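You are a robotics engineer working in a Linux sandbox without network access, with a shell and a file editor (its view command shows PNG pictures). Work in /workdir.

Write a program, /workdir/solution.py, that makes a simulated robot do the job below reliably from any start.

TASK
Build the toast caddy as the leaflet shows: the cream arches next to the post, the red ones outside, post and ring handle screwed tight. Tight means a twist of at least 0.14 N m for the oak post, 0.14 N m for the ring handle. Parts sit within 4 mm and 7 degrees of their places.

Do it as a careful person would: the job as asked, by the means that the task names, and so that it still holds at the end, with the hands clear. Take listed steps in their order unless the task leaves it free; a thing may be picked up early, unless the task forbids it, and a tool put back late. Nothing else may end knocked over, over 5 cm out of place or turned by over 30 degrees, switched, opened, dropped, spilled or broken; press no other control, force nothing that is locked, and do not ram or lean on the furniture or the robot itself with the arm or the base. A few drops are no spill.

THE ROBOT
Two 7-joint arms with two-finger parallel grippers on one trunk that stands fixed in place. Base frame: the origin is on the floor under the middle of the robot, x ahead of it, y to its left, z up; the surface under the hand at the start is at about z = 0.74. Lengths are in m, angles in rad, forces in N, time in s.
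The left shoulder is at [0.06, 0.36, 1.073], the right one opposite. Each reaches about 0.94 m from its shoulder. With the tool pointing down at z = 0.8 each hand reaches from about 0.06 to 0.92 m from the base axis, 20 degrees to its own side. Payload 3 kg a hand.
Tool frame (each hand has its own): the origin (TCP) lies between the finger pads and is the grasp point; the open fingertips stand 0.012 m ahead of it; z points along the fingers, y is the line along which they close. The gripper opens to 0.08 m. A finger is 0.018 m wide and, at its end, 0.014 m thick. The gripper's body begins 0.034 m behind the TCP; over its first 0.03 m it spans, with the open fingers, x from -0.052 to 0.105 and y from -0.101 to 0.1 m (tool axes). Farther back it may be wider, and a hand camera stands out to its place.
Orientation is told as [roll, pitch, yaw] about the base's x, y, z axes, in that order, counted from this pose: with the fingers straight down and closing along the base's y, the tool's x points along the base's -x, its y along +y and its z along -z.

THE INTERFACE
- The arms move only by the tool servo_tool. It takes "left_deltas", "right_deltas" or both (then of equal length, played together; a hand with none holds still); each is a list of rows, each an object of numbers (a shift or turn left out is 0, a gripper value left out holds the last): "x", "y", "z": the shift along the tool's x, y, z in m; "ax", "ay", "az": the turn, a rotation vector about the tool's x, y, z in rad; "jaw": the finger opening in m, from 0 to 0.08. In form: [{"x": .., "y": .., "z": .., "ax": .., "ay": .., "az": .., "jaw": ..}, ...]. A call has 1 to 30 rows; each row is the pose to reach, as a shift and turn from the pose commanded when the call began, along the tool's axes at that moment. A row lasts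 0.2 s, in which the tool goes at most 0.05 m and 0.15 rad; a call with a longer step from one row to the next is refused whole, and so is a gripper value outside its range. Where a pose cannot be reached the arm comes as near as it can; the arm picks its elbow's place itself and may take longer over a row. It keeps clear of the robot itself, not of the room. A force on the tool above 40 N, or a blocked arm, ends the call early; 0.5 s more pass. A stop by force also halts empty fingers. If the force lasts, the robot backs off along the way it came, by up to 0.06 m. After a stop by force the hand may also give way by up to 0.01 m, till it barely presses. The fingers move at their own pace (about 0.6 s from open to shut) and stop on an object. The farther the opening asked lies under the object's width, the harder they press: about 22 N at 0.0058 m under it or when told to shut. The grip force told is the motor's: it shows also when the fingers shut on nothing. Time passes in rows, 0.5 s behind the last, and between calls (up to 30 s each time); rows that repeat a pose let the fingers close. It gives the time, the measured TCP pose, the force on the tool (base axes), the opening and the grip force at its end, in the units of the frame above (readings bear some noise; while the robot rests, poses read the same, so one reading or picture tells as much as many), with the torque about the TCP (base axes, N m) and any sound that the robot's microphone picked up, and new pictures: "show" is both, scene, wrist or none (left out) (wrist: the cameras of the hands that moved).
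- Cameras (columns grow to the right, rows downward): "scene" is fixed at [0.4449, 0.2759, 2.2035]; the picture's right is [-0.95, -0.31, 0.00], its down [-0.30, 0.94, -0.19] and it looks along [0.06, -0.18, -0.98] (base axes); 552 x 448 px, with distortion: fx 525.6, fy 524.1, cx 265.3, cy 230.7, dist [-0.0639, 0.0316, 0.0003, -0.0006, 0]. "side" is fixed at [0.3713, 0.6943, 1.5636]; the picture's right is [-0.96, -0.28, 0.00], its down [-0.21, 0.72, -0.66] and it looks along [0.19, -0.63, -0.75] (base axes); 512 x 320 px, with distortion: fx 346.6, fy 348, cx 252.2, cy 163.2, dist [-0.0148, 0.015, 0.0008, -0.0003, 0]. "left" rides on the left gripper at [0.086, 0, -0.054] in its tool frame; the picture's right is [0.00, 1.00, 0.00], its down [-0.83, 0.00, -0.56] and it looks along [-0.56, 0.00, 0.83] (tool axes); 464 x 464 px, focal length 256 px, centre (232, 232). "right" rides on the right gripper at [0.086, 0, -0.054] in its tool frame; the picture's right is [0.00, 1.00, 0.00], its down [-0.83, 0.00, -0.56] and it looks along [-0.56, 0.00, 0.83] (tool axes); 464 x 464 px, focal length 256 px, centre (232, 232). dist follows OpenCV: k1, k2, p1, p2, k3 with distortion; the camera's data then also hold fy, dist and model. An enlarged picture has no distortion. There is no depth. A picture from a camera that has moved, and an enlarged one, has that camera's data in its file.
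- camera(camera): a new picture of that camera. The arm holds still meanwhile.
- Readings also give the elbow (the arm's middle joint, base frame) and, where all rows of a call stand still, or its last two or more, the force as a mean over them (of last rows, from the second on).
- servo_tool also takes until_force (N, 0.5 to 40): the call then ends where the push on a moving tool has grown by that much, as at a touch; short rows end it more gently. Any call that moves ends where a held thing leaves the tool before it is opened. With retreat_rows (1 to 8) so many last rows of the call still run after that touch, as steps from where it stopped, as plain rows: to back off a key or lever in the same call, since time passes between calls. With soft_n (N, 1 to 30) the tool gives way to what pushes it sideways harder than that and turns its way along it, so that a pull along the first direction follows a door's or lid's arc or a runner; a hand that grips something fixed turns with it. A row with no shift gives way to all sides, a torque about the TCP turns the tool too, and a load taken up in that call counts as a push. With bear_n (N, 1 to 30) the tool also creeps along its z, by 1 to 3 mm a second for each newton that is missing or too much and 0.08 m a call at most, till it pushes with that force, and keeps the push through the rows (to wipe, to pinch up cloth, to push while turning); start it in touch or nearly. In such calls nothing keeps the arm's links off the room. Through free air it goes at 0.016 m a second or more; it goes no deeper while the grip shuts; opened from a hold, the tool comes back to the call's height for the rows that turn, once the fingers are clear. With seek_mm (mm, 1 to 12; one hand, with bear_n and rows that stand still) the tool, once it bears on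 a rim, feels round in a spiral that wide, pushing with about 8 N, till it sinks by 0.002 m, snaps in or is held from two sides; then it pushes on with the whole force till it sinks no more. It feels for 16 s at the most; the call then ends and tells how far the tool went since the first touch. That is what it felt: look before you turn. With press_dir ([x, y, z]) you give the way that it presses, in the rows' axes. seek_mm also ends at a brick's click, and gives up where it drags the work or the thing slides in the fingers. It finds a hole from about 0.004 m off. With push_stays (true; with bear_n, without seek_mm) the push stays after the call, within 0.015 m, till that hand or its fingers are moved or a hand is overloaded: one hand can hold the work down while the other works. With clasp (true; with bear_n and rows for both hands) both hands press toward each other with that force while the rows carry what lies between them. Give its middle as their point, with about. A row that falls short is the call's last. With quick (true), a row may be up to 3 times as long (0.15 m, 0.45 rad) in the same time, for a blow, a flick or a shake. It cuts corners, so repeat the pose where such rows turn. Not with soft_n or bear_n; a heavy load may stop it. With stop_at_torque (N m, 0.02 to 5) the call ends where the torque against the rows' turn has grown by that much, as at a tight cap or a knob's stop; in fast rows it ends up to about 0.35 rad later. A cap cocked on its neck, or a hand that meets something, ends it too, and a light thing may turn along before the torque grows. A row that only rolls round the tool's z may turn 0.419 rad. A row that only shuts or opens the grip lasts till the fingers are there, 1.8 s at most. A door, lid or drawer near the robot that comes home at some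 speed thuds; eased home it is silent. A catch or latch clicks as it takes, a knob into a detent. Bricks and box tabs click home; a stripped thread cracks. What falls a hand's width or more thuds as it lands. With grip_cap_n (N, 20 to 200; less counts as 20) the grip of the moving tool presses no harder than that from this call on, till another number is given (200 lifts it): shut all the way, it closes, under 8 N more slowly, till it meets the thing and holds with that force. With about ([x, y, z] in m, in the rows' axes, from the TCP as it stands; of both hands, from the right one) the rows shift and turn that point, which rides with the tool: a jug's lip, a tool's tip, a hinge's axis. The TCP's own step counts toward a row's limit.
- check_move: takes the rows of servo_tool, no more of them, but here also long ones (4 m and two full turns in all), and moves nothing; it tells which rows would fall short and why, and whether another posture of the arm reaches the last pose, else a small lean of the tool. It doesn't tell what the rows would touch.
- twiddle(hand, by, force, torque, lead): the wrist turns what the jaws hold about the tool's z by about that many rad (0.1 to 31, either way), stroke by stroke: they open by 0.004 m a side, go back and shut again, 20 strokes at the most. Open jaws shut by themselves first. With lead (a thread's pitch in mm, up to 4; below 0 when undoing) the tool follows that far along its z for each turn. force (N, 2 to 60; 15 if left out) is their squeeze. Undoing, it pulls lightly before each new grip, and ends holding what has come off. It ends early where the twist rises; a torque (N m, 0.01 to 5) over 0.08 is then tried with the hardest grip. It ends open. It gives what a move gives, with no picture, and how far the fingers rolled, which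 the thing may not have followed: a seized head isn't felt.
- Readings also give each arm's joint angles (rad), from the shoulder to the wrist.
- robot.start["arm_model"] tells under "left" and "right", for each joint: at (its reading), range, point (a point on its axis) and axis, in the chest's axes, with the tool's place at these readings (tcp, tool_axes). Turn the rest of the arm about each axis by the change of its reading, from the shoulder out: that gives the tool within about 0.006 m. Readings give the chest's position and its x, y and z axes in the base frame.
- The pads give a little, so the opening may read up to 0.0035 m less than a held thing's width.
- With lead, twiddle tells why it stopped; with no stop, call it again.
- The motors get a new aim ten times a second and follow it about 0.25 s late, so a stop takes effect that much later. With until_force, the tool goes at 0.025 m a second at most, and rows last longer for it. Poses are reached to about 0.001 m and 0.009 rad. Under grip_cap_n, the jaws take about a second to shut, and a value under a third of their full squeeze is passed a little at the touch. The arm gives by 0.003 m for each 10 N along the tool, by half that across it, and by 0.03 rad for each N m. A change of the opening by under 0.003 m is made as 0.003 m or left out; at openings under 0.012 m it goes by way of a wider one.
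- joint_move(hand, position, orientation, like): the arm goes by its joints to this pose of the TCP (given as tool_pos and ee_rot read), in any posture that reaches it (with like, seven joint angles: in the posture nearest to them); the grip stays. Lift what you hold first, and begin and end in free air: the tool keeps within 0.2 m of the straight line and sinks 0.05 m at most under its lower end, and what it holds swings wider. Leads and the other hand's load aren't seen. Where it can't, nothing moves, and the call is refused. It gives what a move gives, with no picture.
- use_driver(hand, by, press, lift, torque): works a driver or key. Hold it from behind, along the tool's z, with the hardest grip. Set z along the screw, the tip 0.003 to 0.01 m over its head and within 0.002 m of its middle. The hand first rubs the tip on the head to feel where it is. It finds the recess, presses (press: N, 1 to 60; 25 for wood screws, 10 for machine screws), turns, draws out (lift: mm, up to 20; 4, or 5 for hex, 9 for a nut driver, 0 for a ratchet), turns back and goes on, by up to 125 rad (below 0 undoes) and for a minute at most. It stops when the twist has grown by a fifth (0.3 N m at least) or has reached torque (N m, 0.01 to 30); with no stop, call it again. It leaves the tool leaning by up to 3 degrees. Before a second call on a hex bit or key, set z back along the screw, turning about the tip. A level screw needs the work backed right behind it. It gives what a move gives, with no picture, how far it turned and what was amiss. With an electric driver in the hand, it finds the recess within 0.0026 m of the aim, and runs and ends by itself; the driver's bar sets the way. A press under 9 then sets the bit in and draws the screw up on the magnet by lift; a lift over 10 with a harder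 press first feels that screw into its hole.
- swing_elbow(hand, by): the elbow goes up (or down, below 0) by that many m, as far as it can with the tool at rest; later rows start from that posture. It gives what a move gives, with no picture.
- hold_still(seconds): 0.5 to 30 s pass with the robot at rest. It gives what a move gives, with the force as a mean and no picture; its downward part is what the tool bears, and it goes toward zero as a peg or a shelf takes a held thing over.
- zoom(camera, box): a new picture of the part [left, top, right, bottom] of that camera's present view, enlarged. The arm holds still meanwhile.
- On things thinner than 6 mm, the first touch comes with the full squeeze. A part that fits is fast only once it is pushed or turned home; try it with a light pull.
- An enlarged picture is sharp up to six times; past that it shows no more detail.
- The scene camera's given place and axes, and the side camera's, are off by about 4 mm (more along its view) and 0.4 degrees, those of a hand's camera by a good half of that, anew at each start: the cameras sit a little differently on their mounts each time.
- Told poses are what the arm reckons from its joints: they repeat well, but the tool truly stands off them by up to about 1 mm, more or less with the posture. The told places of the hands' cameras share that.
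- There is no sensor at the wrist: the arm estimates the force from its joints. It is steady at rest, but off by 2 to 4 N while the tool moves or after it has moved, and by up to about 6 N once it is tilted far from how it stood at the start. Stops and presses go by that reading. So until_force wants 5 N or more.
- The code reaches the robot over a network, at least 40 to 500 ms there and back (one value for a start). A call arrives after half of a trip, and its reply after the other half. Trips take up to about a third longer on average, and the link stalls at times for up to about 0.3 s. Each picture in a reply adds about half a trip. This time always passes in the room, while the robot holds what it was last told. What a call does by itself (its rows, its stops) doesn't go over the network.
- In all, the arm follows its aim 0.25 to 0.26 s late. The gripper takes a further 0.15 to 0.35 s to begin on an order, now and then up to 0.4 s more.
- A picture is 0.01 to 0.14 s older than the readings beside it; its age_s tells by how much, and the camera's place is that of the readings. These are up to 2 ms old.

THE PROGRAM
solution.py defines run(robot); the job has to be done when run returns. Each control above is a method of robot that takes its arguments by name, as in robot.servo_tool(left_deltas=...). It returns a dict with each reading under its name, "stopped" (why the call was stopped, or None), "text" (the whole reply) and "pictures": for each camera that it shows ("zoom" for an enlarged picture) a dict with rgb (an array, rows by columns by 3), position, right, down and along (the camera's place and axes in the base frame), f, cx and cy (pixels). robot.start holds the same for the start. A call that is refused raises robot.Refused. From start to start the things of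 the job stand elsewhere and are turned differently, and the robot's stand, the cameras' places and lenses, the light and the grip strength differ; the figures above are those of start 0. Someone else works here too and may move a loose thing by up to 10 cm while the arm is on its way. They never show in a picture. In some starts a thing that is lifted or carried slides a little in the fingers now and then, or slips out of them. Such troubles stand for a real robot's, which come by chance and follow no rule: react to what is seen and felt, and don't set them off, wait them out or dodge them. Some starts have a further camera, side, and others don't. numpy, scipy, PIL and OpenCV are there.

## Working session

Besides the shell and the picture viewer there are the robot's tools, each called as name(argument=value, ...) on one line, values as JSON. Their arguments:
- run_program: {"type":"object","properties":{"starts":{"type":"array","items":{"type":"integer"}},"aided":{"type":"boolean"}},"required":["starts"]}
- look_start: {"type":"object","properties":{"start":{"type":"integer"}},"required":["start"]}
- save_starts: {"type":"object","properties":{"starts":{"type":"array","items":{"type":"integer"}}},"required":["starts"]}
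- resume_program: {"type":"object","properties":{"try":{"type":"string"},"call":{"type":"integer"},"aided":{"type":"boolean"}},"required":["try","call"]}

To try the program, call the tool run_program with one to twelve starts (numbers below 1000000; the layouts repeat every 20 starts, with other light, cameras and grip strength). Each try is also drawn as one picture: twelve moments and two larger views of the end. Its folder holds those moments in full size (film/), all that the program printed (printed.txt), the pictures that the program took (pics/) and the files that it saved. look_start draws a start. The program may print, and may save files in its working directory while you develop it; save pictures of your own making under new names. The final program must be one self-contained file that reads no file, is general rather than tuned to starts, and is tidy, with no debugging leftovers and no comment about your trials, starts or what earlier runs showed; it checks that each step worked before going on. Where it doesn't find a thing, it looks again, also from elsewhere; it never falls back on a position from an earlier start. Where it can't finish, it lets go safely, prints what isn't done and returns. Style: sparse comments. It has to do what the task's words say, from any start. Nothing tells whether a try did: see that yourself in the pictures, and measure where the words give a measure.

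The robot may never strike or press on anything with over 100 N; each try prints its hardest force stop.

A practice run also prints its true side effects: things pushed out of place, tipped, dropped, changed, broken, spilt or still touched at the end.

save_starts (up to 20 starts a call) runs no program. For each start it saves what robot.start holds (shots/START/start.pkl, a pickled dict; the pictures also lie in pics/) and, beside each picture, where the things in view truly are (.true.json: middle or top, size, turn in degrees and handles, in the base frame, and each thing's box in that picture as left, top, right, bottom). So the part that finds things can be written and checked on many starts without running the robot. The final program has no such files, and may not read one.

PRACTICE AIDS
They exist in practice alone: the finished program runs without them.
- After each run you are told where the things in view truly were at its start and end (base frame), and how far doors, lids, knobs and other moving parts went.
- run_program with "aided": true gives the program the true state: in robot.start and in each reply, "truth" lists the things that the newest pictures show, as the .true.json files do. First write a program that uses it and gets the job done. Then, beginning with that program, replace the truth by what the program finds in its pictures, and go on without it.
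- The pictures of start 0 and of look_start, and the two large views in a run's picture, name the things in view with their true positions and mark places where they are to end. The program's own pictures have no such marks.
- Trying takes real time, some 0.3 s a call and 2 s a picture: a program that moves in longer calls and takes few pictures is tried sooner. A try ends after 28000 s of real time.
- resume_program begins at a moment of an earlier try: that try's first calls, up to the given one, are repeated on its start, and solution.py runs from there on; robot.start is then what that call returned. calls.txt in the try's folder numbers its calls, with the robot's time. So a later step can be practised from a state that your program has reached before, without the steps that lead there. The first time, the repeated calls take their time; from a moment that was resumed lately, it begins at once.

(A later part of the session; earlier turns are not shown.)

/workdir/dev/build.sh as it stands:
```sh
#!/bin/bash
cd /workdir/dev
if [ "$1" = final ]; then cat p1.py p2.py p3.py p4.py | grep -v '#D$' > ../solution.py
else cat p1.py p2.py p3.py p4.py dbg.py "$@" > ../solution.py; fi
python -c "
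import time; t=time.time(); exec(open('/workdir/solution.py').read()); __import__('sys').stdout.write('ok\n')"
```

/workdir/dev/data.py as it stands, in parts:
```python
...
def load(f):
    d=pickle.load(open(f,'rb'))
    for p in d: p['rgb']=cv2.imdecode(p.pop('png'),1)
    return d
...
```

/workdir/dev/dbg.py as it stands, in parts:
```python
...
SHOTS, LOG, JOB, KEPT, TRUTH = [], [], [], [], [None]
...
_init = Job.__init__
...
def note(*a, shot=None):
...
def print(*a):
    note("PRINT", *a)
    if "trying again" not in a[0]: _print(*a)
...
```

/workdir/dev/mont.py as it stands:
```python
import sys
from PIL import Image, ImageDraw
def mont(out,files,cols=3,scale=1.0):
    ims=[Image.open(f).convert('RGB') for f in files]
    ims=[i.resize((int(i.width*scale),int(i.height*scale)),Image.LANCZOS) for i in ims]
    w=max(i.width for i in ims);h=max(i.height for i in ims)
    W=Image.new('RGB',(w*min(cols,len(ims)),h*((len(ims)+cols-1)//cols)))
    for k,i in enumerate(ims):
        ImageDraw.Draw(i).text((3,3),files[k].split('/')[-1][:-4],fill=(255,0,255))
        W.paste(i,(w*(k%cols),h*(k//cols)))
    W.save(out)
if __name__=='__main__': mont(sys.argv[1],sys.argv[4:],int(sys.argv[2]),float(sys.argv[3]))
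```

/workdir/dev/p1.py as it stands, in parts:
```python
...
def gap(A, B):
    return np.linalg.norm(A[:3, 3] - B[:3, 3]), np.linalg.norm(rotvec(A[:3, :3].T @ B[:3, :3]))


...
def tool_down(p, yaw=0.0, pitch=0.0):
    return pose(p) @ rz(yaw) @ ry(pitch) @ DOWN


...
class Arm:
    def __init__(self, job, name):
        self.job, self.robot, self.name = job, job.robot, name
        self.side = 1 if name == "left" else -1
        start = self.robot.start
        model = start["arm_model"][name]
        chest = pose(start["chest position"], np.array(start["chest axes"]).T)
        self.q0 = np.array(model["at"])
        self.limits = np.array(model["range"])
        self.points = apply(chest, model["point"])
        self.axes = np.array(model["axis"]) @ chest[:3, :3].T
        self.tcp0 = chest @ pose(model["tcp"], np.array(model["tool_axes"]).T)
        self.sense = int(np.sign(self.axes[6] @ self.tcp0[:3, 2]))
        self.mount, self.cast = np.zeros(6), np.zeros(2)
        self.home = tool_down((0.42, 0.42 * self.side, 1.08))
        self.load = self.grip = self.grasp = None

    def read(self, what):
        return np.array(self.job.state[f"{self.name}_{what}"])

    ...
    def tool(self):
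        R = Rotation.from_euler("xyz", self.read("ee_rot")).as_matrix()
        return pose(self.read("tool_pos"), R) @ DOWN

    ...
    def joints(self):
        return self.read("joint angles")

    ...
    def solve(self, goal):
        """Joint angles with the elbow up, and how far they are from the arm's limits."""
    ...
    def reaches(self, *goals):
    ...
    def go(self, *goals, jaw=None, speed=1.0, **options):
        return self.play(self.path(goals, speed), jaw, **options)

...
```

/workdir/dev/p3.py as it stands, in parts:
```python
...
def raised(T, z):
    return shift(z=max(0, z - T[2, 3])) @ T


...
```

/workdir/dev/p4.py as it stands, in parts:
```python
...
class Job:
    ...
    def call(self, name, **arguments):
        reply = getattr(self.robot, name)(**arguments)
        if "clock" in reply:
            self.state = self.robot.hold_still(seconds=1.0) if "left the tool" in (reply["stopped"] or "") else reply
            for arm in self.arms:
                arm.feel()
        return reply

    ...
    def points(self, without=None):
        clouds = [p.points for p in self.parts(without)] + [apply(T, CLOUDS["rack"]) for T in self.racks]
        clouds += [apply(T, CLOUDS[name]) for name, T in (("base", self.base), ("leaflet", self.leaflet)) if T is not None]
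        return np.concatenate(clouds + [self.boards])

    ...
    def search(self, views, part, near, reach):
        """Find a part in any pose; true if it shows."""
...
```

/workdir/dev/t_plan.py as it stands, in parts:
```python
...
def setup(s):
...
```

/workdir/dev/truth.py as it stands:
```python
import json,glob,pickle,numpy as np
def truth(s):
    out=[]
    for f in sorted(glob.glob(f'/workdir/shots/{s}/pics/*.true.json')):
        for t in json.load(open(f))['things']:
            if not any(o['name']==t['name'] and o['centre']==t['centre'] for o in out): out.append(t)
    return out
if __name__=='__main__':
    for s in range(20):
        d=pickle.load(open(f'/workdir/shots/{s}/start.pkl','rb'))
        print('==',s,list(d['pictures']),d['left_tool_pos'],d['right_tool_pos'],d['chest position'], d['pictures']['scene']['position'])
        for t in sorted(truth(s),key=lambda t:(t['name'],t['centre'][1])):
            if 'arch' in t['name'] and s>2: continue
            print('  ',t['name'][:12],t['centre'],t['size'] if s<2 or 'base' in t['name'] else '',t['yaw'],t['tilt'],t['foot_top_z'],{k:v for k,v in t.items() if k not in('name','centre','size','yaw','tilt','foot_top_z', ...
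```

View /workdir/runs/019_start51/film.png

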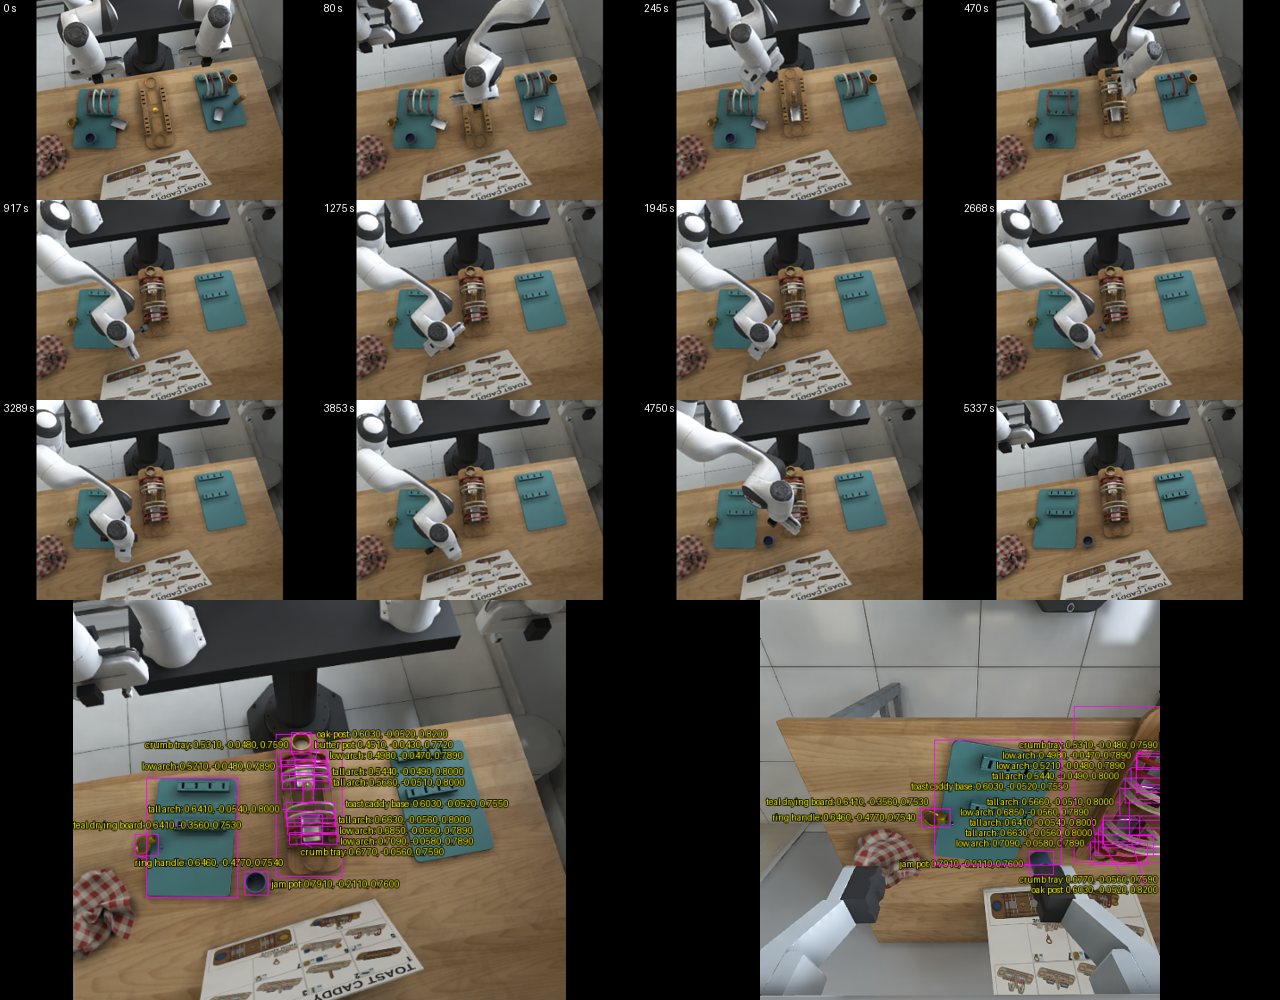

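```bash
cd /workdir/dev; sed -n 204,218p ../runs/019_start51/log.txt | cut -c1-330; grep -h "no reach" ../runs/019_start58/log.txt | cut -c1-330; sed -n 52,64p ../runs/019_start52/log.txt | cut -c1-200;  sed -n 252,275p ../runs/019_start58/log.txt | cut -c1-250; python - <<'EOF'
from t_plan import *
j=setup(11)
for a in j.arms: print(a.limits.T, a.points[0], a.axes[0])
EOF
```

```text
203 t689 FITTED butter pot
204 t693 chose right jam pot [746 -386 767] 3.1 1 0.052 [0 0 34] [0.31 0.01 -0.95]
205 t693   vantage 194 0.88 0.88
206 t697 see 0.86 [-0.3 -1.3 0.8] 3.0 #105
207 t700 see 0.89 [-0.10 0.31 -0.22] 4.0 #105 #106
208 t706 grip 0.052 0.48 None
209 t708     no reach right [754 -59 785] [-0.23 0.25 -0.94] 0.47 right hand would fall short: row 10, 11 (row 10: joint 1 at its end (1 is at the shoulder); short by 0.025 m and 0.087 rad; another posture  of the arm reaches the last pose)
210 t708 put down [790 -210 760] 0.7
211 t719     no reach right [754 -59 785] [-0.23 0.25 -0.94] 0.47 right hand would fall short: row 9, 10 (row 9: joint 1 at its end (1 is at the shoulder); short by 0.009 m and 0.122 rad; another posture of  the arm reaches the last pose)
212 t719     no reach right [754 -59 785] [-0.23 0.25 -0.94] 0.48 right hand would fall short: row 9, 10, 11 (row 9: joint 1 at its end (1 is at the shoulder); short by 0.01 m and 0.07 rad; another posture  of the arm reaches the last pose)
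213 t719     no reach right [754 -59 785] [-0.23 0.25 -0.94] 0.47 right hand would fall short: row 9, 10 (row 9: joint 1 at its end (1 is at the shoulder); short by 0.009 m and 0.122 rad; another posture of  the arm reaches the last pose)
214 t719     no reach right [754 -59 785] [-0.23 0.25 -0.94] 0.47 right hand would fall short: row 9, 10 (row 9: joint 1 at its end (1 is at the shoulder); short by 0.009 m and 0.122 rad; another posture of  the arm reaches the last pose)
215 t719     no reach right [754 -59 785] [-0.23 0.25 -0.94] 0.47 right hand would fall short: row 9, 10 (row 9: joint 1 at its end (1 is at the shoulder); short by 0.009 m and 0.122 rad; another posture of  the arm reaches the last pose)
216 t719     no reach right [754 -59 785] [-0.23 0.25 -0.94] 0.48 right hand would fall short: row 9, 10, 11 (row 9: joint 1 at its end (1 is at the shoulder); short by 0.01 m and 0.07 rad; another posture  of the arm reaches the last pose)
217 t719     no reach right [754 -59 785] [-0.23 0.25 -0.94] 0.48 right hand would fall short: row 9, 10, 11 (row 9: joint 1 at its end (1 is at the shoulder); short by 0.01 m and 0.07 rad; another posture  of the arm reaches the last pose)
208 t799     no reach right [742 -54 788] [-0.27 0.21 -0.94] 0.45 right hand would fall short: row 6, 7, 8 (row 6: joint 1 at its end (1 is at the shoulder); short by 0.016 m and 0.035 rad; another posture  of the arm reaches the last pose)
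214 t819     no reach right [743 -54 787] [-0.27 0.21 -0.94] 0.45 right hand would fall short: row 9, 10, 11 (row 9: joint 1 at its end (1 is at the shoulder); short by 0.018 m and 0.052 rad; another postur e of the arm reaches the last pose)
264 t1057     no reach right [714 -64 980] [-0.25 0.10 -0.96] 0.66 right hand would fall short: row 3 (row 3: joint 1 at its end (1 is at the shoulder); short by 0.009 m and 0.017 rad; another posture of the  arm reaches the last pose)
51 t246 see 0.84 [0.8 1.0 -1.5] 3.3 #32 #33
52 t252 grip 0.045 0.71 None
53 t262   base [-1.3 0.3 -0.8] -0.024 0.95
54 t268   vantage 119 0.72 0.72
55 t274    anchor [0.21 0.21 -0.48] 0.85 #35
56 t274    anchor [1.4 -0.1 0.6] 0.78 #36
57 t274 held 0.77 slid [1.0 1.8 1.5] [-1 -29 -4] at [1 2 40] [2 -32 -6] #35 #36
58 t280 lowered -2.0 [-0.63 0.26 0.59] [2.2 3.6 0.2] False
59 t284    anchor [-0.04 -0.70 0.42] 0.77 #37
60 t284    anchor [0.98 0.34 0.05] 0.88 #38
61 t284 check 0.95 [-5.1 -0.9 3.3] [-7 7 3128]
62 t284 PRINT the crumb tray does not show in its place; trying again
63 t293   base [0.81 0.70 0.23] 0.037 0.94
251 t1021   base [0.02 0.01 0.35] -0.00073 0.67
252 t1025    anchor [2.5 -1.4 -0.1] 0.49 #124
253 t1025    anchor [-3.7 3.2 -0.2] 1.0 #125
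254 t1025 check 0.59 [-5.8 1.1 -1.1] [162 12 3093]
255 t1025 PRINT the ring handle does not show in its place; trying again
256 t1037   base [-3.7 3.2 0.3] 0.03 0.51
257 t1037   vantage 172 0.99 0.99
258 t1040   vantage 175 0.98 0.98
259 t1046   vantage 188 0.99 0.99
260 t1051   vantage 171 0.95 0.95
261 t1057   base [0.8 -1.5 0.8] -0.2 0.52
262 t1057 search ring handle 0.83 [597 -16 904] [0.00 -0.01 1.00] (0.83 0.55 0.62 0.48 0.62 0.28 0.35 0.38 0.3 0.54 0.61 0.39 0.61) #127 #128 #129 #130
263 t1057 FITTED ring handle
264 t1057     no reach right [714 -64 980] [-0.25 0.10 -0.96] 0.66 right hand would fall short: row 3 (row 3: joint 1 at its end (1 is at the shoulder); short by 0.009 m and 0.017 rad; another posture of the  arm reaches the last pose)
265 t1057   vantage 187 0.34 0.35
266 t1063   vantage 187 0.35 0.35
267 t1067   vantage 199 0.35 0.35
268 t1073   vantage 200 0.25 0.25
269 t1077   base [-0.95 0.81 -0.39] -0.0046 0.59
270 t1077 review crumb tray 0.68 [1.3 0.7 0.6] [29 -14 5]
271 t1077 review crumb tray 0.74 [-0.13 0.74 0.27] [23 9 -2]
272 t1077 review cream arch 0.52 [1.2 -0.2 1.1] [65 -11 3]
273 t1077 review cream arch 0.57 [-0.3 -1.2 0.7] [-3.0 10.7 2.8]
274 t1077 review cream arch 0.61 [0.43 0.06 1.00] [65 -5 1]
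[[-2.86 -1.73 -2.86  0.1  -2.86 -0.58 -3.65]
 [ 2.86  1.73  2.86  3.04  2.86  3.12  2.08]] [0.06 0.36 1.07] [ 0.  0. -1.]
[[-2.86 -1.73 -2.86  0.1  -2.86 -0.58 -3.65]
 [ 2.86  1.73  2.86  3.04  2.86  3.12  2.08]] [ 0.06 -0.36  1.07] [0. 0. 1.]
```

```bash
cd /workdir/dev; cat > e7.py <<'EOF'
def run(robot):
    job = Job(robot); rng = np.random.default_rng(5); job.points = lambda *a: np.zeros((1, 3))
    for a in job.arms: a.go(a.home)
    arm = job.arms[1]
    def show(tag): note(tag, arm.tool[:3, 3], np.round(arm.joints, 2).tolist(), "ik", np.round(arm.solve(arm.tool)[0], 2).tolist(), arm.read("elbow"))
    show("home")
    flips = 0
    for k in range(45):
        T = arm.home if k % 3 == 2 else tool_down(rng.uniform([0.33, -0.5, 1.02], [0.66, 0.05, 1.1]), rng.uniform(-2.4, 3.5), rng.uniform(-0.3, 0.4))
        if arm.solve(T)[1] < 0.05: continue
        arm.go(T); show(k)
        if abs(arm.joints[0]) > 1.7:
            q = arm.solve(arm.tool)[0]; was = arm.tool
            try:
                r = job.call("joint_move", hand=arm.name, position=arm.read("tool_pos").tolist(), orientation=arm.read("ee_rot").tolist(), like=q.tolist())
                show("unflipped"); note(gap(was, arm.tool))
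            except robot.Refused as e: note("refused", str(e))
EOF
./build.sh e7.py; R=../runs/019_start52; R2=../runs/019_start58; python mont.py m.png 4 0.7 $R/o057_*.jpg $R/o059*.jpg $R/o060*.jpg $R2/o252* $R2/o253* $R/o069_4[01].jpg
```

```text
ok
```

run_program(starts=[51], aided=true)

```text
start 51: the program ran to its end; ended at 137 s after 44 calls; force stops 0; side effects: none; picture: runs/020_start51/film.png
truly, at the start (base frame, m): toast caddy base middle [0.658, -0.054, 0.755], turned 179.0 degrees; tall arch middle [0.579, 0.287, 0.795], turned -90.0 degrees; tall arch middle [0.579, 0.217, 0.795], turned -90.0 degrees; low arch middle [0.578, 0.322, 0.785], turned -90.0 degrees; low arch middle [0.579, 0.252, 0.785], turned -90.0 degrees; tall arch middle [0.575, -0.305, 0.795], turned -100.0 degrees; tall arch middle [0.568, -0.34, 0.795], turned -100.0 degrees; low arch middle [0.581, -0.271, 0.785], turned -100.0 degrees; low arch middle [0.562, -0.374, 0.785], turned -100.0 degrees; crumb tray middle [0.732, 0.26, 0.755], turned 158.0 degrees; butter pot middle [0.564, 0.374, 0.768], turned -98.0 degrees; crumb tray middle [0.694, -0.245, 0.753], turned -120.0 degrees; jam pot middle [0.748, -0.386, 0.768], turned -114.0 degrees; oak post middle [0.688, 0.366, 0.81], turned -90.0 degrees; ring handle middle [0.646, -0.477, 0.754], turned 15.0 degrees; teal drying board middle [0.654, 0.291, 0.753], turned -90.0 degrees
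truly, at the end (base frame, m): toast caddy base middle [0.658, -0.054, 0.755], turned 179.0 degrees; tall arch middle [0.579, 0.287, 0.795], turned -90.0 degrees; tall arch middle [0.579, 0.217, 0.795], turned -90.0 degrees; low arch middle [0.578, 0.322, 0.785], turned -90.0 degrees; low arch middle [0.579, 0.252, 0.785], turned -90.0 degrees; tall arch middle [0.575, -0.305, 0.795], turned -100.0 degrees; tall arch middle [0.568, -0.34, 0.795], turned -100.0 degrees; low arch middle [0.581, -0.271, 0.785], turned -100.0 degrees; low arch middle [0.562, -0.374, 0.785], turned -100.0 degrees; crumb tray middle [0.732, 0.26, 0.755], turned 158.0 degrees; butter pot middle [0.564, 0.374, 0.768], turned -98.0 degrees; crumb tray middle [0.694, -0.245, 0.753], turned -120.0 degrees; jam pot middle [0.748, -0.386, 0.768], turned -114.0 degrees; oak post middle [0.688, 0.366, 0.81], turned -90.0 degrees; ring handle middle [0.646, -0.477, 0.754], turned 15.0 degrees; teal drying board middle [0.641, -0.356, 0.753], turned -100.0 degrees
```

View /workdir/dev/m.png

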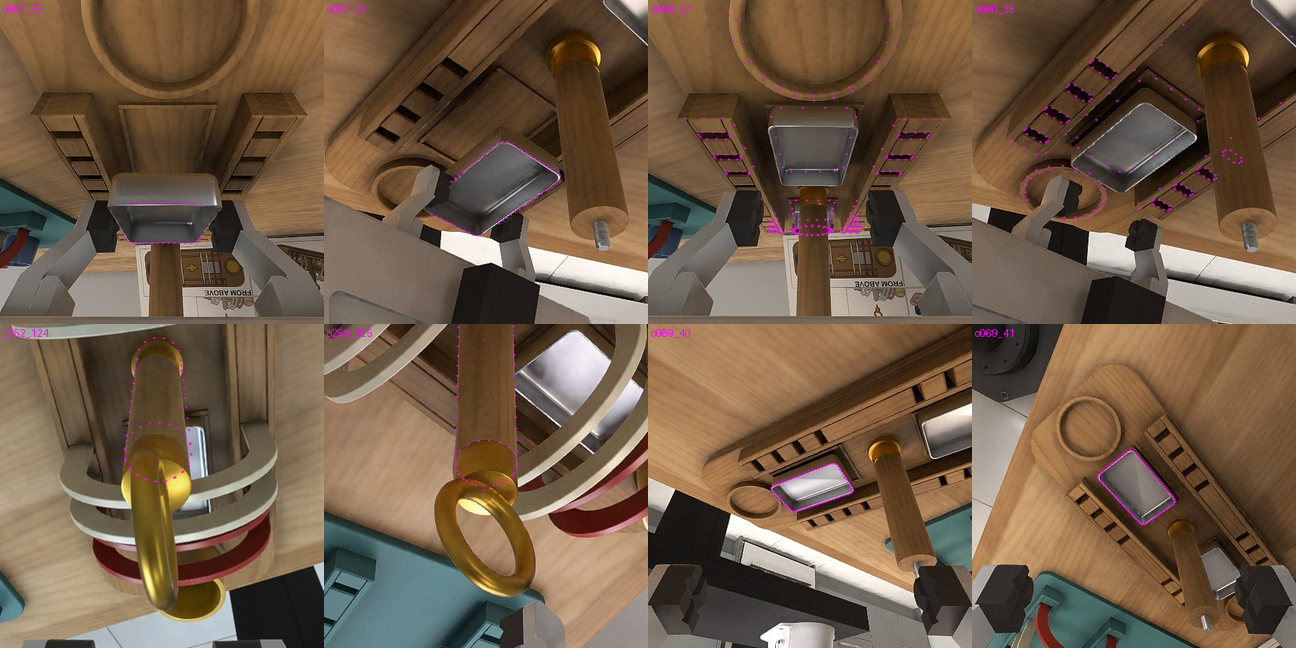

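```bash
cd /workdir/dev; cut -c1-200 ../runs/020_start51/log.txt
```

```text
0 t4 home [0.4 -0.4 1.1] (-0.04 -0.59 -0.12 2.6 -0.07 1.1 -0.11) ik (-0.17 -0.58 -0 2.6 0 1.1 -0.17) [-0.0 -0.4 1.4]
1 t6 0 [0.6 -0.1 1.1] (0.13 0.21 0.48 1.9 -0.41 1.1 1.5) ik (0.57 0.18 0.02 1.9 -0.31 1.0 1.4) [0.2 -0.3 1.4]
2 t8 2 [0.4 -0.4 1.1] (-0.06 -0.58 -0.1 2.6 -0.05 1.1 -0.13) ik (-0.17 -0.58 -0 2.6 0.01 1.1 -0.18) [-0.0 -0.4 1.4]
3 t14 3 [0.5 -0.4 1.1] (0.72 -0.4 -0.76 2.5 -0.35 0.61 -3.1) ik (-0.03 -0.3 -0.01 2.5 0.13 0.58 -3.5) [0.0 -0.4 1.4]
4 t17 4 [0.6 -0.3 1.1] (0.72 0.04 -0.66 2.1 0.32 1.1 -1.7) ik (0.08 0.03 -0.02 2.1 0.3 1.0 -1.7) [0.2 -0.3 1.4]
5 t20 5 [0.4 -0.4 1.1] (0.28 -0.63 -0.4 2.6 -0.26 1.1 0.06) ik (-0.17 -0.58 0 2.6 -0 1.1 -0.16) [-0.1 -0.4 1.4]
6 t24 6 [0.5 -0.4 1.1] (0.02 -0.34 -0.05 2.4 0.17 1.0 1.9) ik (-0.02 -0.34 -0.01 2.4 0.19 1.0 1.9) [0.0 -0.4 1.4]
7 t32 7 [0.6 -0.4 1.1] (0.2 0.19 -0.28 1.7 0.14 1.5 -2.9) ik (-0.05 0.18 -0.01 1.7 0.09 1.5 -2.8) [0.2 -0.4 1.4]
8 t36 8 [0.4 -0.4 1.1] (-0.06 -0.58 -0.1 2.6 -0.05 1.1 -0.11) ik (-0.17 -0.58 -0 2.6 0 1.1 -0.16) [-0.0 -0.4 1.4]
9 t38 9 [0.6 -0.5 1.1] (-0.03 -0.13 -0.25 2.3 0.05 0.86 -0.49) ik (-0.28 -0.12 -0 2.3 0.09 0.86 -0.52) [0.1 -0.4 1.4]
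10 t39 11 [0.4 -0.4 1.1] (-0.06 -0.59 -0.1 2.6 -0.06 1.1 -0.1) ik (-0.16 -0.59 0 2.6 -0 1.1 -0.16) [-0.0 -0.4 1.4]
11 t42 12 [0.5 -0.1 1.0] (0.18 0 0.36 2.1 0.25 1.1 0.93) ik (0.56 0 -0.02 2.1 0.26 1.1 0.93) [0.1 -0.3 1.4]
12 t45 14 [0.4 -0.4 1.1] (-0.06 -0.58 -0.09 2.6 -0.06 1.1 -0.11) ik (-0.16 -0.58 0 2.6 -0 1.1 -0.16) [-0.0 -0.4 1.4]
13 t51 15 [0.4 -0.0 1.0] (0.95 -0.29 -0.12 2.4 -0.03 1.0 -2.4) ik (0.83 -0.29 -0 2.4 0.01 1.0 -2.4) [0.1 -0.4 1.4]
14 t54 16 [0.6 -0.2 1.0] (0.62 0.19 -0.31 1.9 -0.13 1.0 -1.6) ik (0.31 0.18 0.01 1.9 -0.2 1.0 -1.6) [0.2 -0.3 1.4]
15 t59 17 [0.4 -0.4 1.1] (0.26 -0.62 -0.38 2.6 -0.24 1.1 0.04) ik (-0.17 -0.57 -0 2.6 0 1.1 -0.17) [-0.0 -0.4 1.4]
16 t61 18 [0.6 -0.2 1.0] (0.79 -0.14 -0.6 2.3 0.17 0.86 -1.3) ik (0.19 -0.11 -0.01 2.3 0.27 0.87 -1.4) [0.1 -0.4 1.4]
17 t63 19 [0.6 -0.2 1.1] (0.87 0.04 -0.52 2.1 0.19 1.1 -2.1) ik (0.36 0.03 -0.01 2.1 0.16 1.1 -2.0) [0.1 -0.3 1.4]
18 t67 20 [0.4 -0.4 1.1] (0.27 -0.63 -0.39 2.6 -0.25 1.1 0.06) ik (-0.16 -0.58 -0 2.6 0 1.1 -0.15) [-0.1 -0.4 1.4]
19 t71 21 [0.5 -0.1 1.1] (0.89 -0.1 -0.2 2.2 -0.15 1.1 -1.1) ik (0.67 -0.1 0.01 2.2 -0.13 1.1 -1.1) [0.1 -0.3 1.4]
20 t73 22 [0.6 0.0 1.1] (0.7 0.56 -0.2 1.3 0.29 1.4 -1.9) ik (0.56 0.55 -0.01 1.3 0.19 1.4 -1.9) [0.3 -0.2 1.3]
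21 t78 23 [0.4 -0.4 1.1] (0.26 -0.63 -0.38 2.6 -0.24 1.1 0.04) ik (-0.17 -0.58 -0 2.6 0 1.1 -0.16) [-0.1 -0.4 1.4]
22 t80 24 [0.6 -0.0 1.1] (0.68 0.2 -0.11 1.9 0.01 1.1 -0.3) ik (0.58 0.2 0 1.9 -0.01 1.1 -0.28) [0.2 -0.3 1.4]
23 t83 26 [0.4 -0.4 1.1] (0.28 -0.64 -0.4 2.6 -0.26 1.1 0.06) ik (-0.17 -0.59 -0 2.6 0 1.1 -0.16) [-0.1 -0.4 1.4]
24 t85 27 [0.5 0.0 1.1] (0.57 0.3 -0.02 1.6 0.34 1.5 0.95) ik (0.58 0.3 -0.03 1.6 0.34 1.5 0.95) [0.2 -0.3 1.4]
25 t87 28 [0.4 -0.0 1.0] (0.72 -0.3 0.08 2.6 -0.23 0.71 0.97) ik (0.78 -0.3 0.02 2.6 -0.26 0.71 0.99) [0.0 -0.4 1.4]
26 t89 29 [0.4 -0.4 1.1] (0.41 -0.67 -0.52 2.6 -0.34 1.2 0.13) ik (-0.17 -0.58 -0 2.6 0 1.1 -0.17) [-0.1 -0.5 1.4]
27 t92 30 [0.6 -0.0 1.0] (0.86 0.27 -0.37 1.9 0.14 0.91 -0.28) ik (0.52 0.25 -0 1.9 0.02 0.9 -0.21) [0.2 -0.3 1.4]
28 t95 31 [0.5 -0.2 1.0] (0.7 -0.17 -0.36 2.4 0.02 1.0 -2.4) ik (0.34 -0.16 -0.01 2.4 0.08 1.0 -2.4) [0.1 -0.4 1.4]
29 t100 32 [0.4 -0.4 1.1] (0.03 -0.59 -0.18 2.6 -0.11 1.1 -0.07) ik (-0.17 -0.58 -0 2.6 0 1.1 -0.16) [-0.0 -0.4 1.4]
30 t102 33 [0.5 -0.5 1.0] (-0.23 -0.3 -0 2.5 -0.07 0.86 1.1) ik (-0.24 -0.3 0 2.5 -0.07 0.86 1.1) [0.0 -0.4 1.4]
31 t105 34 [0.6 -0.0 1.1] (0.26 0.53 0.37 1.4 -0.13 1.4 0.33) ik (0.54 0.5 -0 1.4 0.05 1.4 0.23) [0.3 -0.3 1.3]
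32 t109 35 [0.4 -0.4 1.1] (-0.15 -0.58 -0.01 2.6 -0.01 1.1 -0.15) ik (-0.16 -0.58 0 2.6 -0 1.1 -0.16) [-0.0 -0.3 1.4]
33 t111 36 [0.6 -0.3 1.1] (-0.05 0.07 0.13 1.9 0 1.3 0.12) ik (0.08 0.07 -0 1.9 0.02 1.3 0.12) [0.2 -0.4 1.4]
34 t115 37 [0.6 -0.2 1.1] (-0.01 -0.05 0.18 2.1 0.34 1.1 -1.7) ik (0.19 -0.05 -0.02 2.1 0.33 1.1 -1.7) [0.1 -0.3 1.4]
35 t118 38 [0.4 -0.4 1.1] (-0.37 -0.58 0.18 2.6 0.12 1.1 -0.27) ik (-0.17 -0.57 -0 2.6 0.01 1.1 -0.17) [-0.0 -0.3 1.4]
36 t120 40 [0.4 -0.2 1.1] (-0.22 -0.66 0.66 2.5 0.39 1.2 0.52) ik (0.52 -0.52 0 2.5 -0.04 1.1 0.88) [-0.1 -0.3 1.4]
37 t122 41 [0.4 -0.4 1.1] (-0.37 -0.59 0.18 2.6 0.12 1.1 -0.27) ik (-0.17 -0.58 -0 2.6 0.01 1.1 -0.18) [-0.0 -0.3 1.4]
38 t127 42 [0.5 -0.1 1.1] (0.42 -0.22 0.1 2.3 0.04 1.1 -2.7) ik (0.52 -0.21 -0 2.3 0.01 1.1 -2.6) [0.1 -0.3 1.4]
39 t134 43 [0.6 -0.3 1.1] (-0.05 -0.05 0.05 2.1 0.28 1.3 0.94) ik (0.02 -0.05 -0.02 2.1 0.28 1.3 0.94) [0.1 -0.4 1.4]
40 t137 44 [0.4 -0.4 1.1] (-0.1 -0.58 -0.06 2.6 -0.04 1.1 -0.14) ik (-0.16 -0.58 -0 2.6 0 1.1 -0.17) [-0.0 -0.4 1.4]
```

```bash
cd /workdir/dev; awk '$2>688 && $2<720' ../runs/019_start51/calls.txt | tr '\n' ';'; python - <<'EOF'
import pickle
s=pickle.load(open('/workdir/shots/11/start.pkl','rb'))
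import numpy as np
def plain(x):
    if isinstance(x,dict): return {k:plain(v) for k,v in x.items()}
    if isinstance(x,(list,tuple,np.ndarray)): return [plain(v) for v in x]
    return x if isinstance(x,str) else float(x)
open('e8.py','w').write('MODEL='+repr(plain({k:s[k] for k in ('arm_model','chest position','chest axes')}))+'''
def run(robot):
    for k, v in MODEL.items(): robot.start.setdefault(k, v)
    job = Job.__new__(Job); _init(job, robot); JOB.append(job); job.due = None; job.points = lambda *a: np.zeros((1, 3))
    job.state = robot.hold_still(seconds=0.5)
    arm = job.arms[1]
    def show(tag, arm=arm): note(tag, arm.tool[:3, 3], np.round(arm.joints, 2).tolist(), "ik", np.round(arm.solve(arm.tool)[0], 2).tolist(), arm.read("elbow") * 1e3)
    show("now"); show("left", job.arms[0])
    arm.go(raised(arm.tool, 0.95)); show("up")
    goals = [tool_down((0.754, -0.059, 0.9), yaw, 0) for yaw in np.arange(-3, 3.2, 0.8)]
    note([arm.reaches(g) for g in goals])
    q = arm.solve(arm.tool)[0]; was = arm.tool
    try:
        job.call("joint_move", hand=arm.name, position=arm.read("tool_pos").tolist(), orientation=arm.read("ee_rot").tolist(), like=q.tolist())
        show("unflipped"); note(gap(was, arm.tool))
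    except robot.Refused as e: note("refused", str(e))
    note([arm.reaches(g) for g in goals])
    arm.go(goals[4]); show("there")
''')
EOF
./build.sh e8.py
```

```text
425 688.8 s servo_tool;426 688.8 s zoom;427 689.0 s zoom;428 689.9 s check_move;429 693.0 s servo_tool;430 693.1 s check_move;431 693.2 s check_move;432 694.5 s check_move;433 696.9 s servo_tool;434 697.0 s zoom;435 700.5 s servo_tool;436 700.6 s zoom;437 701.7 s servo_tool;438 704.5 s servo_tool;439 706.2 s servo_tool;440 708.2 s servo_tool;441 708.8 s check_move;442 709.9 s check_move;443 711.9 s servo_tool;444 715.8 s servo_tool;445 717.0 s servo_tool;446 718.0 s servo_tool;447 718.9 s servo_tool;ok
```

resume_program(try="019_start51", call=440)

```text
start 51: the program ran to its end; ended at 718 s after 20 calls; force stops 0; side effects: tc pot1 is still touched; picture: runs/021_start51/film.png
truly, at the start (base frame, m): toast caddy base middle [0.658, -0.054, 0.755], turned 179.0 degrees; tall arch middle [0.579, 0.287, 0.795], turned -90.0 degrees; tall arch middle [0.579, 0.217, 0.795], turned -90.0 degrees; low arch middle [0.578, 0.322, 0.785], turned -90.0 degrees; low arch middle [0.579, 0.252, 0.785], turned -90.0 degrees; tall arch middle [0.575, -0.305, 0.795], turned -100.0 degrees; tall arch middle [0.568, -0.34, 0.795], turned -100.0 degrees; low arch middle [0.581, -0.271, 0.785], turned -100.0 degrees; low arch middle [0.562, -0.374, 0.785], turned -100.0 degrees; crumb tray middle [0.732, 0.26, 0.755], turned 158.0 degrees; butter pot middle [0.564, 0.374, 0.768], turned -98.0 degrees; crumb tray middle [0.694, -0.245, 0.753], turned -120.0 degrees; jam pot middle [0.748, -0.386, 0.768], turned -114.0 degrees; oak post middle [0.688, 0.366, 0.81], turned -90.0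 degrees; ring handle middle [0.646, -0.477, 0.754], turned 15.0 degrees; teal drying board middle [0.654, 0.291, 0.753], turned -90.0 degrees
truly, at the end (base frame, m): toast caddy base middle [0.603, -0.052, 0.755], turned 177.0 degrees; tall arch middle [0.544, -0.049, 0.8], turned -3.0 degrees; tall arch middle [0.566, -0.051, 0.8], turned -3.0 degrees; low arch middle [0.521, -0.048, 0.789], turned -3.0 degrees; low arch middle [0.498, -0.047, 0.789], turned -3.0 degrees; tall arch middle [0.641, -0.054, 0.8], turned 177.0 degrees; tall arch middle [0.663, -0.056, 0.8], turned 177.0 degrees; low arch middle [0.685, -0.056, 0.789], turned 177.0 degrees; low arch middle [0.709, -0.058, 0.789], turned 177.0 degrees; crumb tray middle [0.677, -0.056, 0.759], turned 177.0 degrees; butter pot middle [0.451, -0.043, 0.772], turned -18.0 degrees; crumb tray middle [0.531, -0.048, 0.759], turned -3.0 degrees; jam pot middle [0.749, -0.06, 0.886], turned -100.0 degrees; oak post middle [0.603, -0.052, 0.82], turned 0.0 degrees; ring handle middle [0.646, -0.477, 0.754], turned 15.0 degrees; toast caddy leaflet middle [0.998, -0.129, 0.873], turned -83.0 degrees
```

```bash
cd /workdir/dev; cut -c1-250 ../runs/021_start51/log.txt
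```

```text
0 t709 now [0.75 -0.39 0.81] (2.4 -0.95 -2.4 1.8 -1.2 0.53 0.74) ik (-0.04 0.7 0 1.9 0 0.2 -0.02) [306 -526 1209]
1 t709 left [0.4 0.4 1.1] (0.69 -0.8 -0.74 2.6 -0.53 1.3 0.3) ik (-0.16 -0.58 0 2.6 -0 1.1 -0.16) [-48 520 1336]
2 t711 up [0.75 -0.39 0.95] (2.2 -0.74 -2.1 1.9 -0.98 0.71 0.57) ik (-0.04 0.42 0 1.9 0.01 0.46 -0.03) [258 -521 1277]
3 t711     no reach right [754 -59 900] [0.00 -0.00 -1.00] 0.27 right hand would fall short: row 11 (row 11: joint 1, 7 at its end (1 is at the shoulder); short by 0.03 m and 0.122 rad; another posture of  the arm reaches the last pose)
4 t711     no reach right [754 -59 900] [0.00 -0.00 -1.00] 0.77 right hand would fall short: row 7 (row 7: joint 1 at its end (1 is at the shoulder); short by 0.003 m and 0.0 rad; another posture of the a rm reaches the last pose)
5 t711     no reach right [754 -59 900] [0.00 0.00 -1.00] 0.77 right hand would fall short: row 7 (row 7: joint 1 at its end (1 is at the shoulder); short by 0.003 m and 0.0 rad; another posture of the a rm reaches the last pose)
6 t711 (True True False False False True True True)
7 t716 unflipped [0.75 -0.39 0.95] (-0.03 0.42 -0.01 1.9 0.01 0.46 -0.03) ik (-0.04 0.42 0 1.9 0 0.46 -0.02) [264 -367 1328]
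8 t716 (0.00036 0.0058)
9 t716 (True True True True True True True True)
10 t718 there [0.75 -0.06 0.90] (0.35 0.84 0.09 1.2 -0.07 1.1 0.24) ik (0.41 0.84 0 1.2 0 1.1 0.2) [330 -254 1222]
```

```bash
cd /workdir/dev; python - <<'EOF'
import glob,re,numpy as np
D={}
for f in glob.glob('/workdir/runs/01[589]_start*/log.txt'):
    L=open(f).read().split('\n')
    for a,b in zip(L,L[1:]):
        m=re.search(r' check (\S+) \[(.*?)\] \[(.*?)\]',a)
        if m and 'FITTED' in b: D.setdefault(b.split('FITTED ')[1],[]).append([float(m[1]),*map(float,m[2].split())])
for k,v in D.items():
    v=np.array(v); n=np.linalg.norm(v[:,1:],axis=1); print(k,len(v),'mark min',v[:,0].min(),'norm pct',np.round(np.percentile(n,[50,90,97,100]),1),'z',np.round(np.percentile(v[:,3],[0,50,97,100]),1))
EOF
grep -h "tight" ../runs/019_start*/log.txt | sed -E 's/^[0-9]+ t[0-9]+ //' | cut -c1-220
```

```text
oak post 24 mark min 0.5 norm pct [0.7 1.3 2.3 4.4] z [0.2 0.5 1.  1.2]
crumb tray 46 mark min 0.8 norm pct [1.  1.3 2.4 2.9] z [-1.3  0.6  1.8  2.3]
cream arch 89 mark min 0.54 norm pct [1.3 2.  2.3 3.8] z [0.2 0.9 1.5 1.9]
red arch 83 mark min 0.47 norm pct [1.1 1.6 2.5 3.5] z [-0.5  0.6  1.4  1.9]
butter pot 20 mark min 0.47 norm pct [0.9 1.3 1.8 2.4] z [0.1 0.4 1.4 1.7]
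jam pot 19 mark min 0.43 norm pct [0.6 1.2 1.3 1.4] z [0.1 0.4 0.7 0.8]
ring handle 18 mark min 0.6 norm pct [0.5 1.7 1.9 2. ] z [-1.6 -0.1  0.2  0.3]
tight 19.0 -16/2 -12/4 -20/4 -17/5 -7/7 -7/7 -12/6 -8/6 -4/6 -19/5 -14/6 -4/6 -8/6 3/6 9/6 4/5 52/6 45/6 0.024 0.18
tight 19.0 -12/2 11/3 -1/6 -7/5 12/6 3/5 -6/5 -2/7 -4/7 11/7 3/6 -1/6 -11/7 7/7 6/6 22/6 40/3 44/7 0.009 0.043
tight 19.0 -7/4 -10/4 -8/6 -13/5 -11/5 -5/6 -6/6 -13/4 7/5 -13/6 -6/4 -10/9 -14/7 -1/6 4/5 17/7 44/8 28/8 0.024 0.018
tight 19.0 29/5 11/5 9/8 16/5 2/5 17/5 6/7 5/6 23/7 10/7 10/8 8/7 18/6 16/8 38/8 31/7 72/7 80/7 0.0091 0.032
tight 19.1 0/5 -1/4 4/4 18/5 2/7 17/6 -5/8 20/8 3/7 15/9 -3/7 14/6 24/5 7/8 26/6 23/8 42/6 30/9 80/8 0.024 0.072
tight 19.0 0/8 21/7 8/8 5/8 2/7 -9/6 25/5 0/5 4/5 4/5 16/5 18/5 17/7 23/7 21/9 39/8 50/10 65/9 0.0088 0.055
tight 19.0 -3/4 1/3 -19/6 -6/5 -11/6 -2/4 -6/7 -4/6 -19/4 -25/5 -3/6 7/5 6/6 0/6 2/6 3/5 42/6 32/6 0.024 0.0039
tight 19.0 5/4 -17/4 -4/4 -10/6 -9/5 1/6 -3/5 -14/7 -14/8 -5/7 -11/8 4/7 1/8 -18/6 4/5 9/6 31/7 60/8 0.0095 0.013
tight 19.0 2/4 4/4 2/6 2/6 0/4 -2/6 2/6 -13/4 -4/7 1/6 4/5 5/5 13/8 17/8 8/7 16/8 48/8 61/8 0.024 0.025
tight 19.0 14/2 2/5 9/6 2/3 6/6 10/5 2/5 2/6 5/5 11/4 1/5 14/6 7/6 14/6 14/5 20/5 33/5 63/5 0.0087 0.071
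tight 19.0 -2/5 2/5 4/4 4/5 8/5 1/7 6/8 -9/7 -3/8 8/10 14/6 14/5 13/7 30/6 29/8 24/7 29/4 42/7 0.025 0.25
tight 19.0 -3/6 5/5 0/5 9/5 3/6 0/6 4/6 -3/4 -3/7 6/5 8/6 9/5 6/7 21/4 22/5 18/8 25/9 46/6 0.0095 0.024
tight 19.0 13/3 4/4 0/2 1/7 4/6 -1/6 3/5 -3/4 5/5 0/6 -2/7 1/7 12/6 16/5 29/6 19/5 38/7 30/5 0.024 0.024
tight 19.0 6/4 8/4 9/7 14/6 10/6 10/7 10/7 14/7 7/6 7/7 6/7 9/7 15/6 20/4 30/6 35/6 63/6 84/5 0.0092 0.0055
tight 19.0 -10/4 -10/4 -16/4 -6/5 -5/6 12/5 6/5 -5/5 0/6 2/5 2/5 20/5 6/6 13/5 20/6 18/5 22/6 50/5 0.024 0.03
tight 19.0 2/4 0/4 5/4 4/6 4/6 -1/6 2/6 3/6 -7/4 -1/6 -1/7 0/5 -1/6 6/6 11/5 27/7 67/6 67/5 0.024 0.32
tight 19.0 -5/5 -1/5 2/4 2/5 -1/4 6/5 -1/5 1/5 7/5 6/5 1/6 5/5 17/5 19/5 24/5 22/6 54/6 80/5 0.0091 0.1
tight 19.0 5/4 7/4 4/3 0/6 -3/7 -9/6 3/7 -7/6 -7/5 -4/6 0/5 16/7 26/7 26/7 22/7 27/7 50/6 46/5 0.024 0.052
tight 19.0 9/4 15/4 11/6 15/6 23/6 13/5 21/5 19/6 20/6 19/5 22/7 11/7 34/7 33/6 18/6 36/6 68/7 89/6 0.0093 0.018
tight 19.3 0/5 -5/5 -6/4 -9/5 -12/6 -3/5 -15/6 -17/5 -14/5 -10/6 -7/5 -12/4 -15/7 -16/6 -14/6 -7/6 -6/5 26/6 32/4 7/5 35/6 0.024 0.24
tight 19.0 -10/4 -17/5 -17/5 -14/3 -14/5 -1/6 -12/6 -16/7 -26/6 -22/6 -16/6 -9/4 -3/6 6/6 19/5 12/4 72/6 82/5 0.0093 0.0025
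tight 19.0 -3/2 11/4 4/5 0/5 10/4 -8/3 -8/7 11/5 23/7 -2/6 9/6 9/7 12/4 33/6 30/6 24/7 37/6 35/8 0.024 0.078
tight 19.0 17/2 2/3 -5/1 10/5 4/4 -10/2 1/4 3/6 11/7 12/5 9/7 9/5 7/6 2/5 27/3 15/6 51/6 48/5 0.0097 0.032
```

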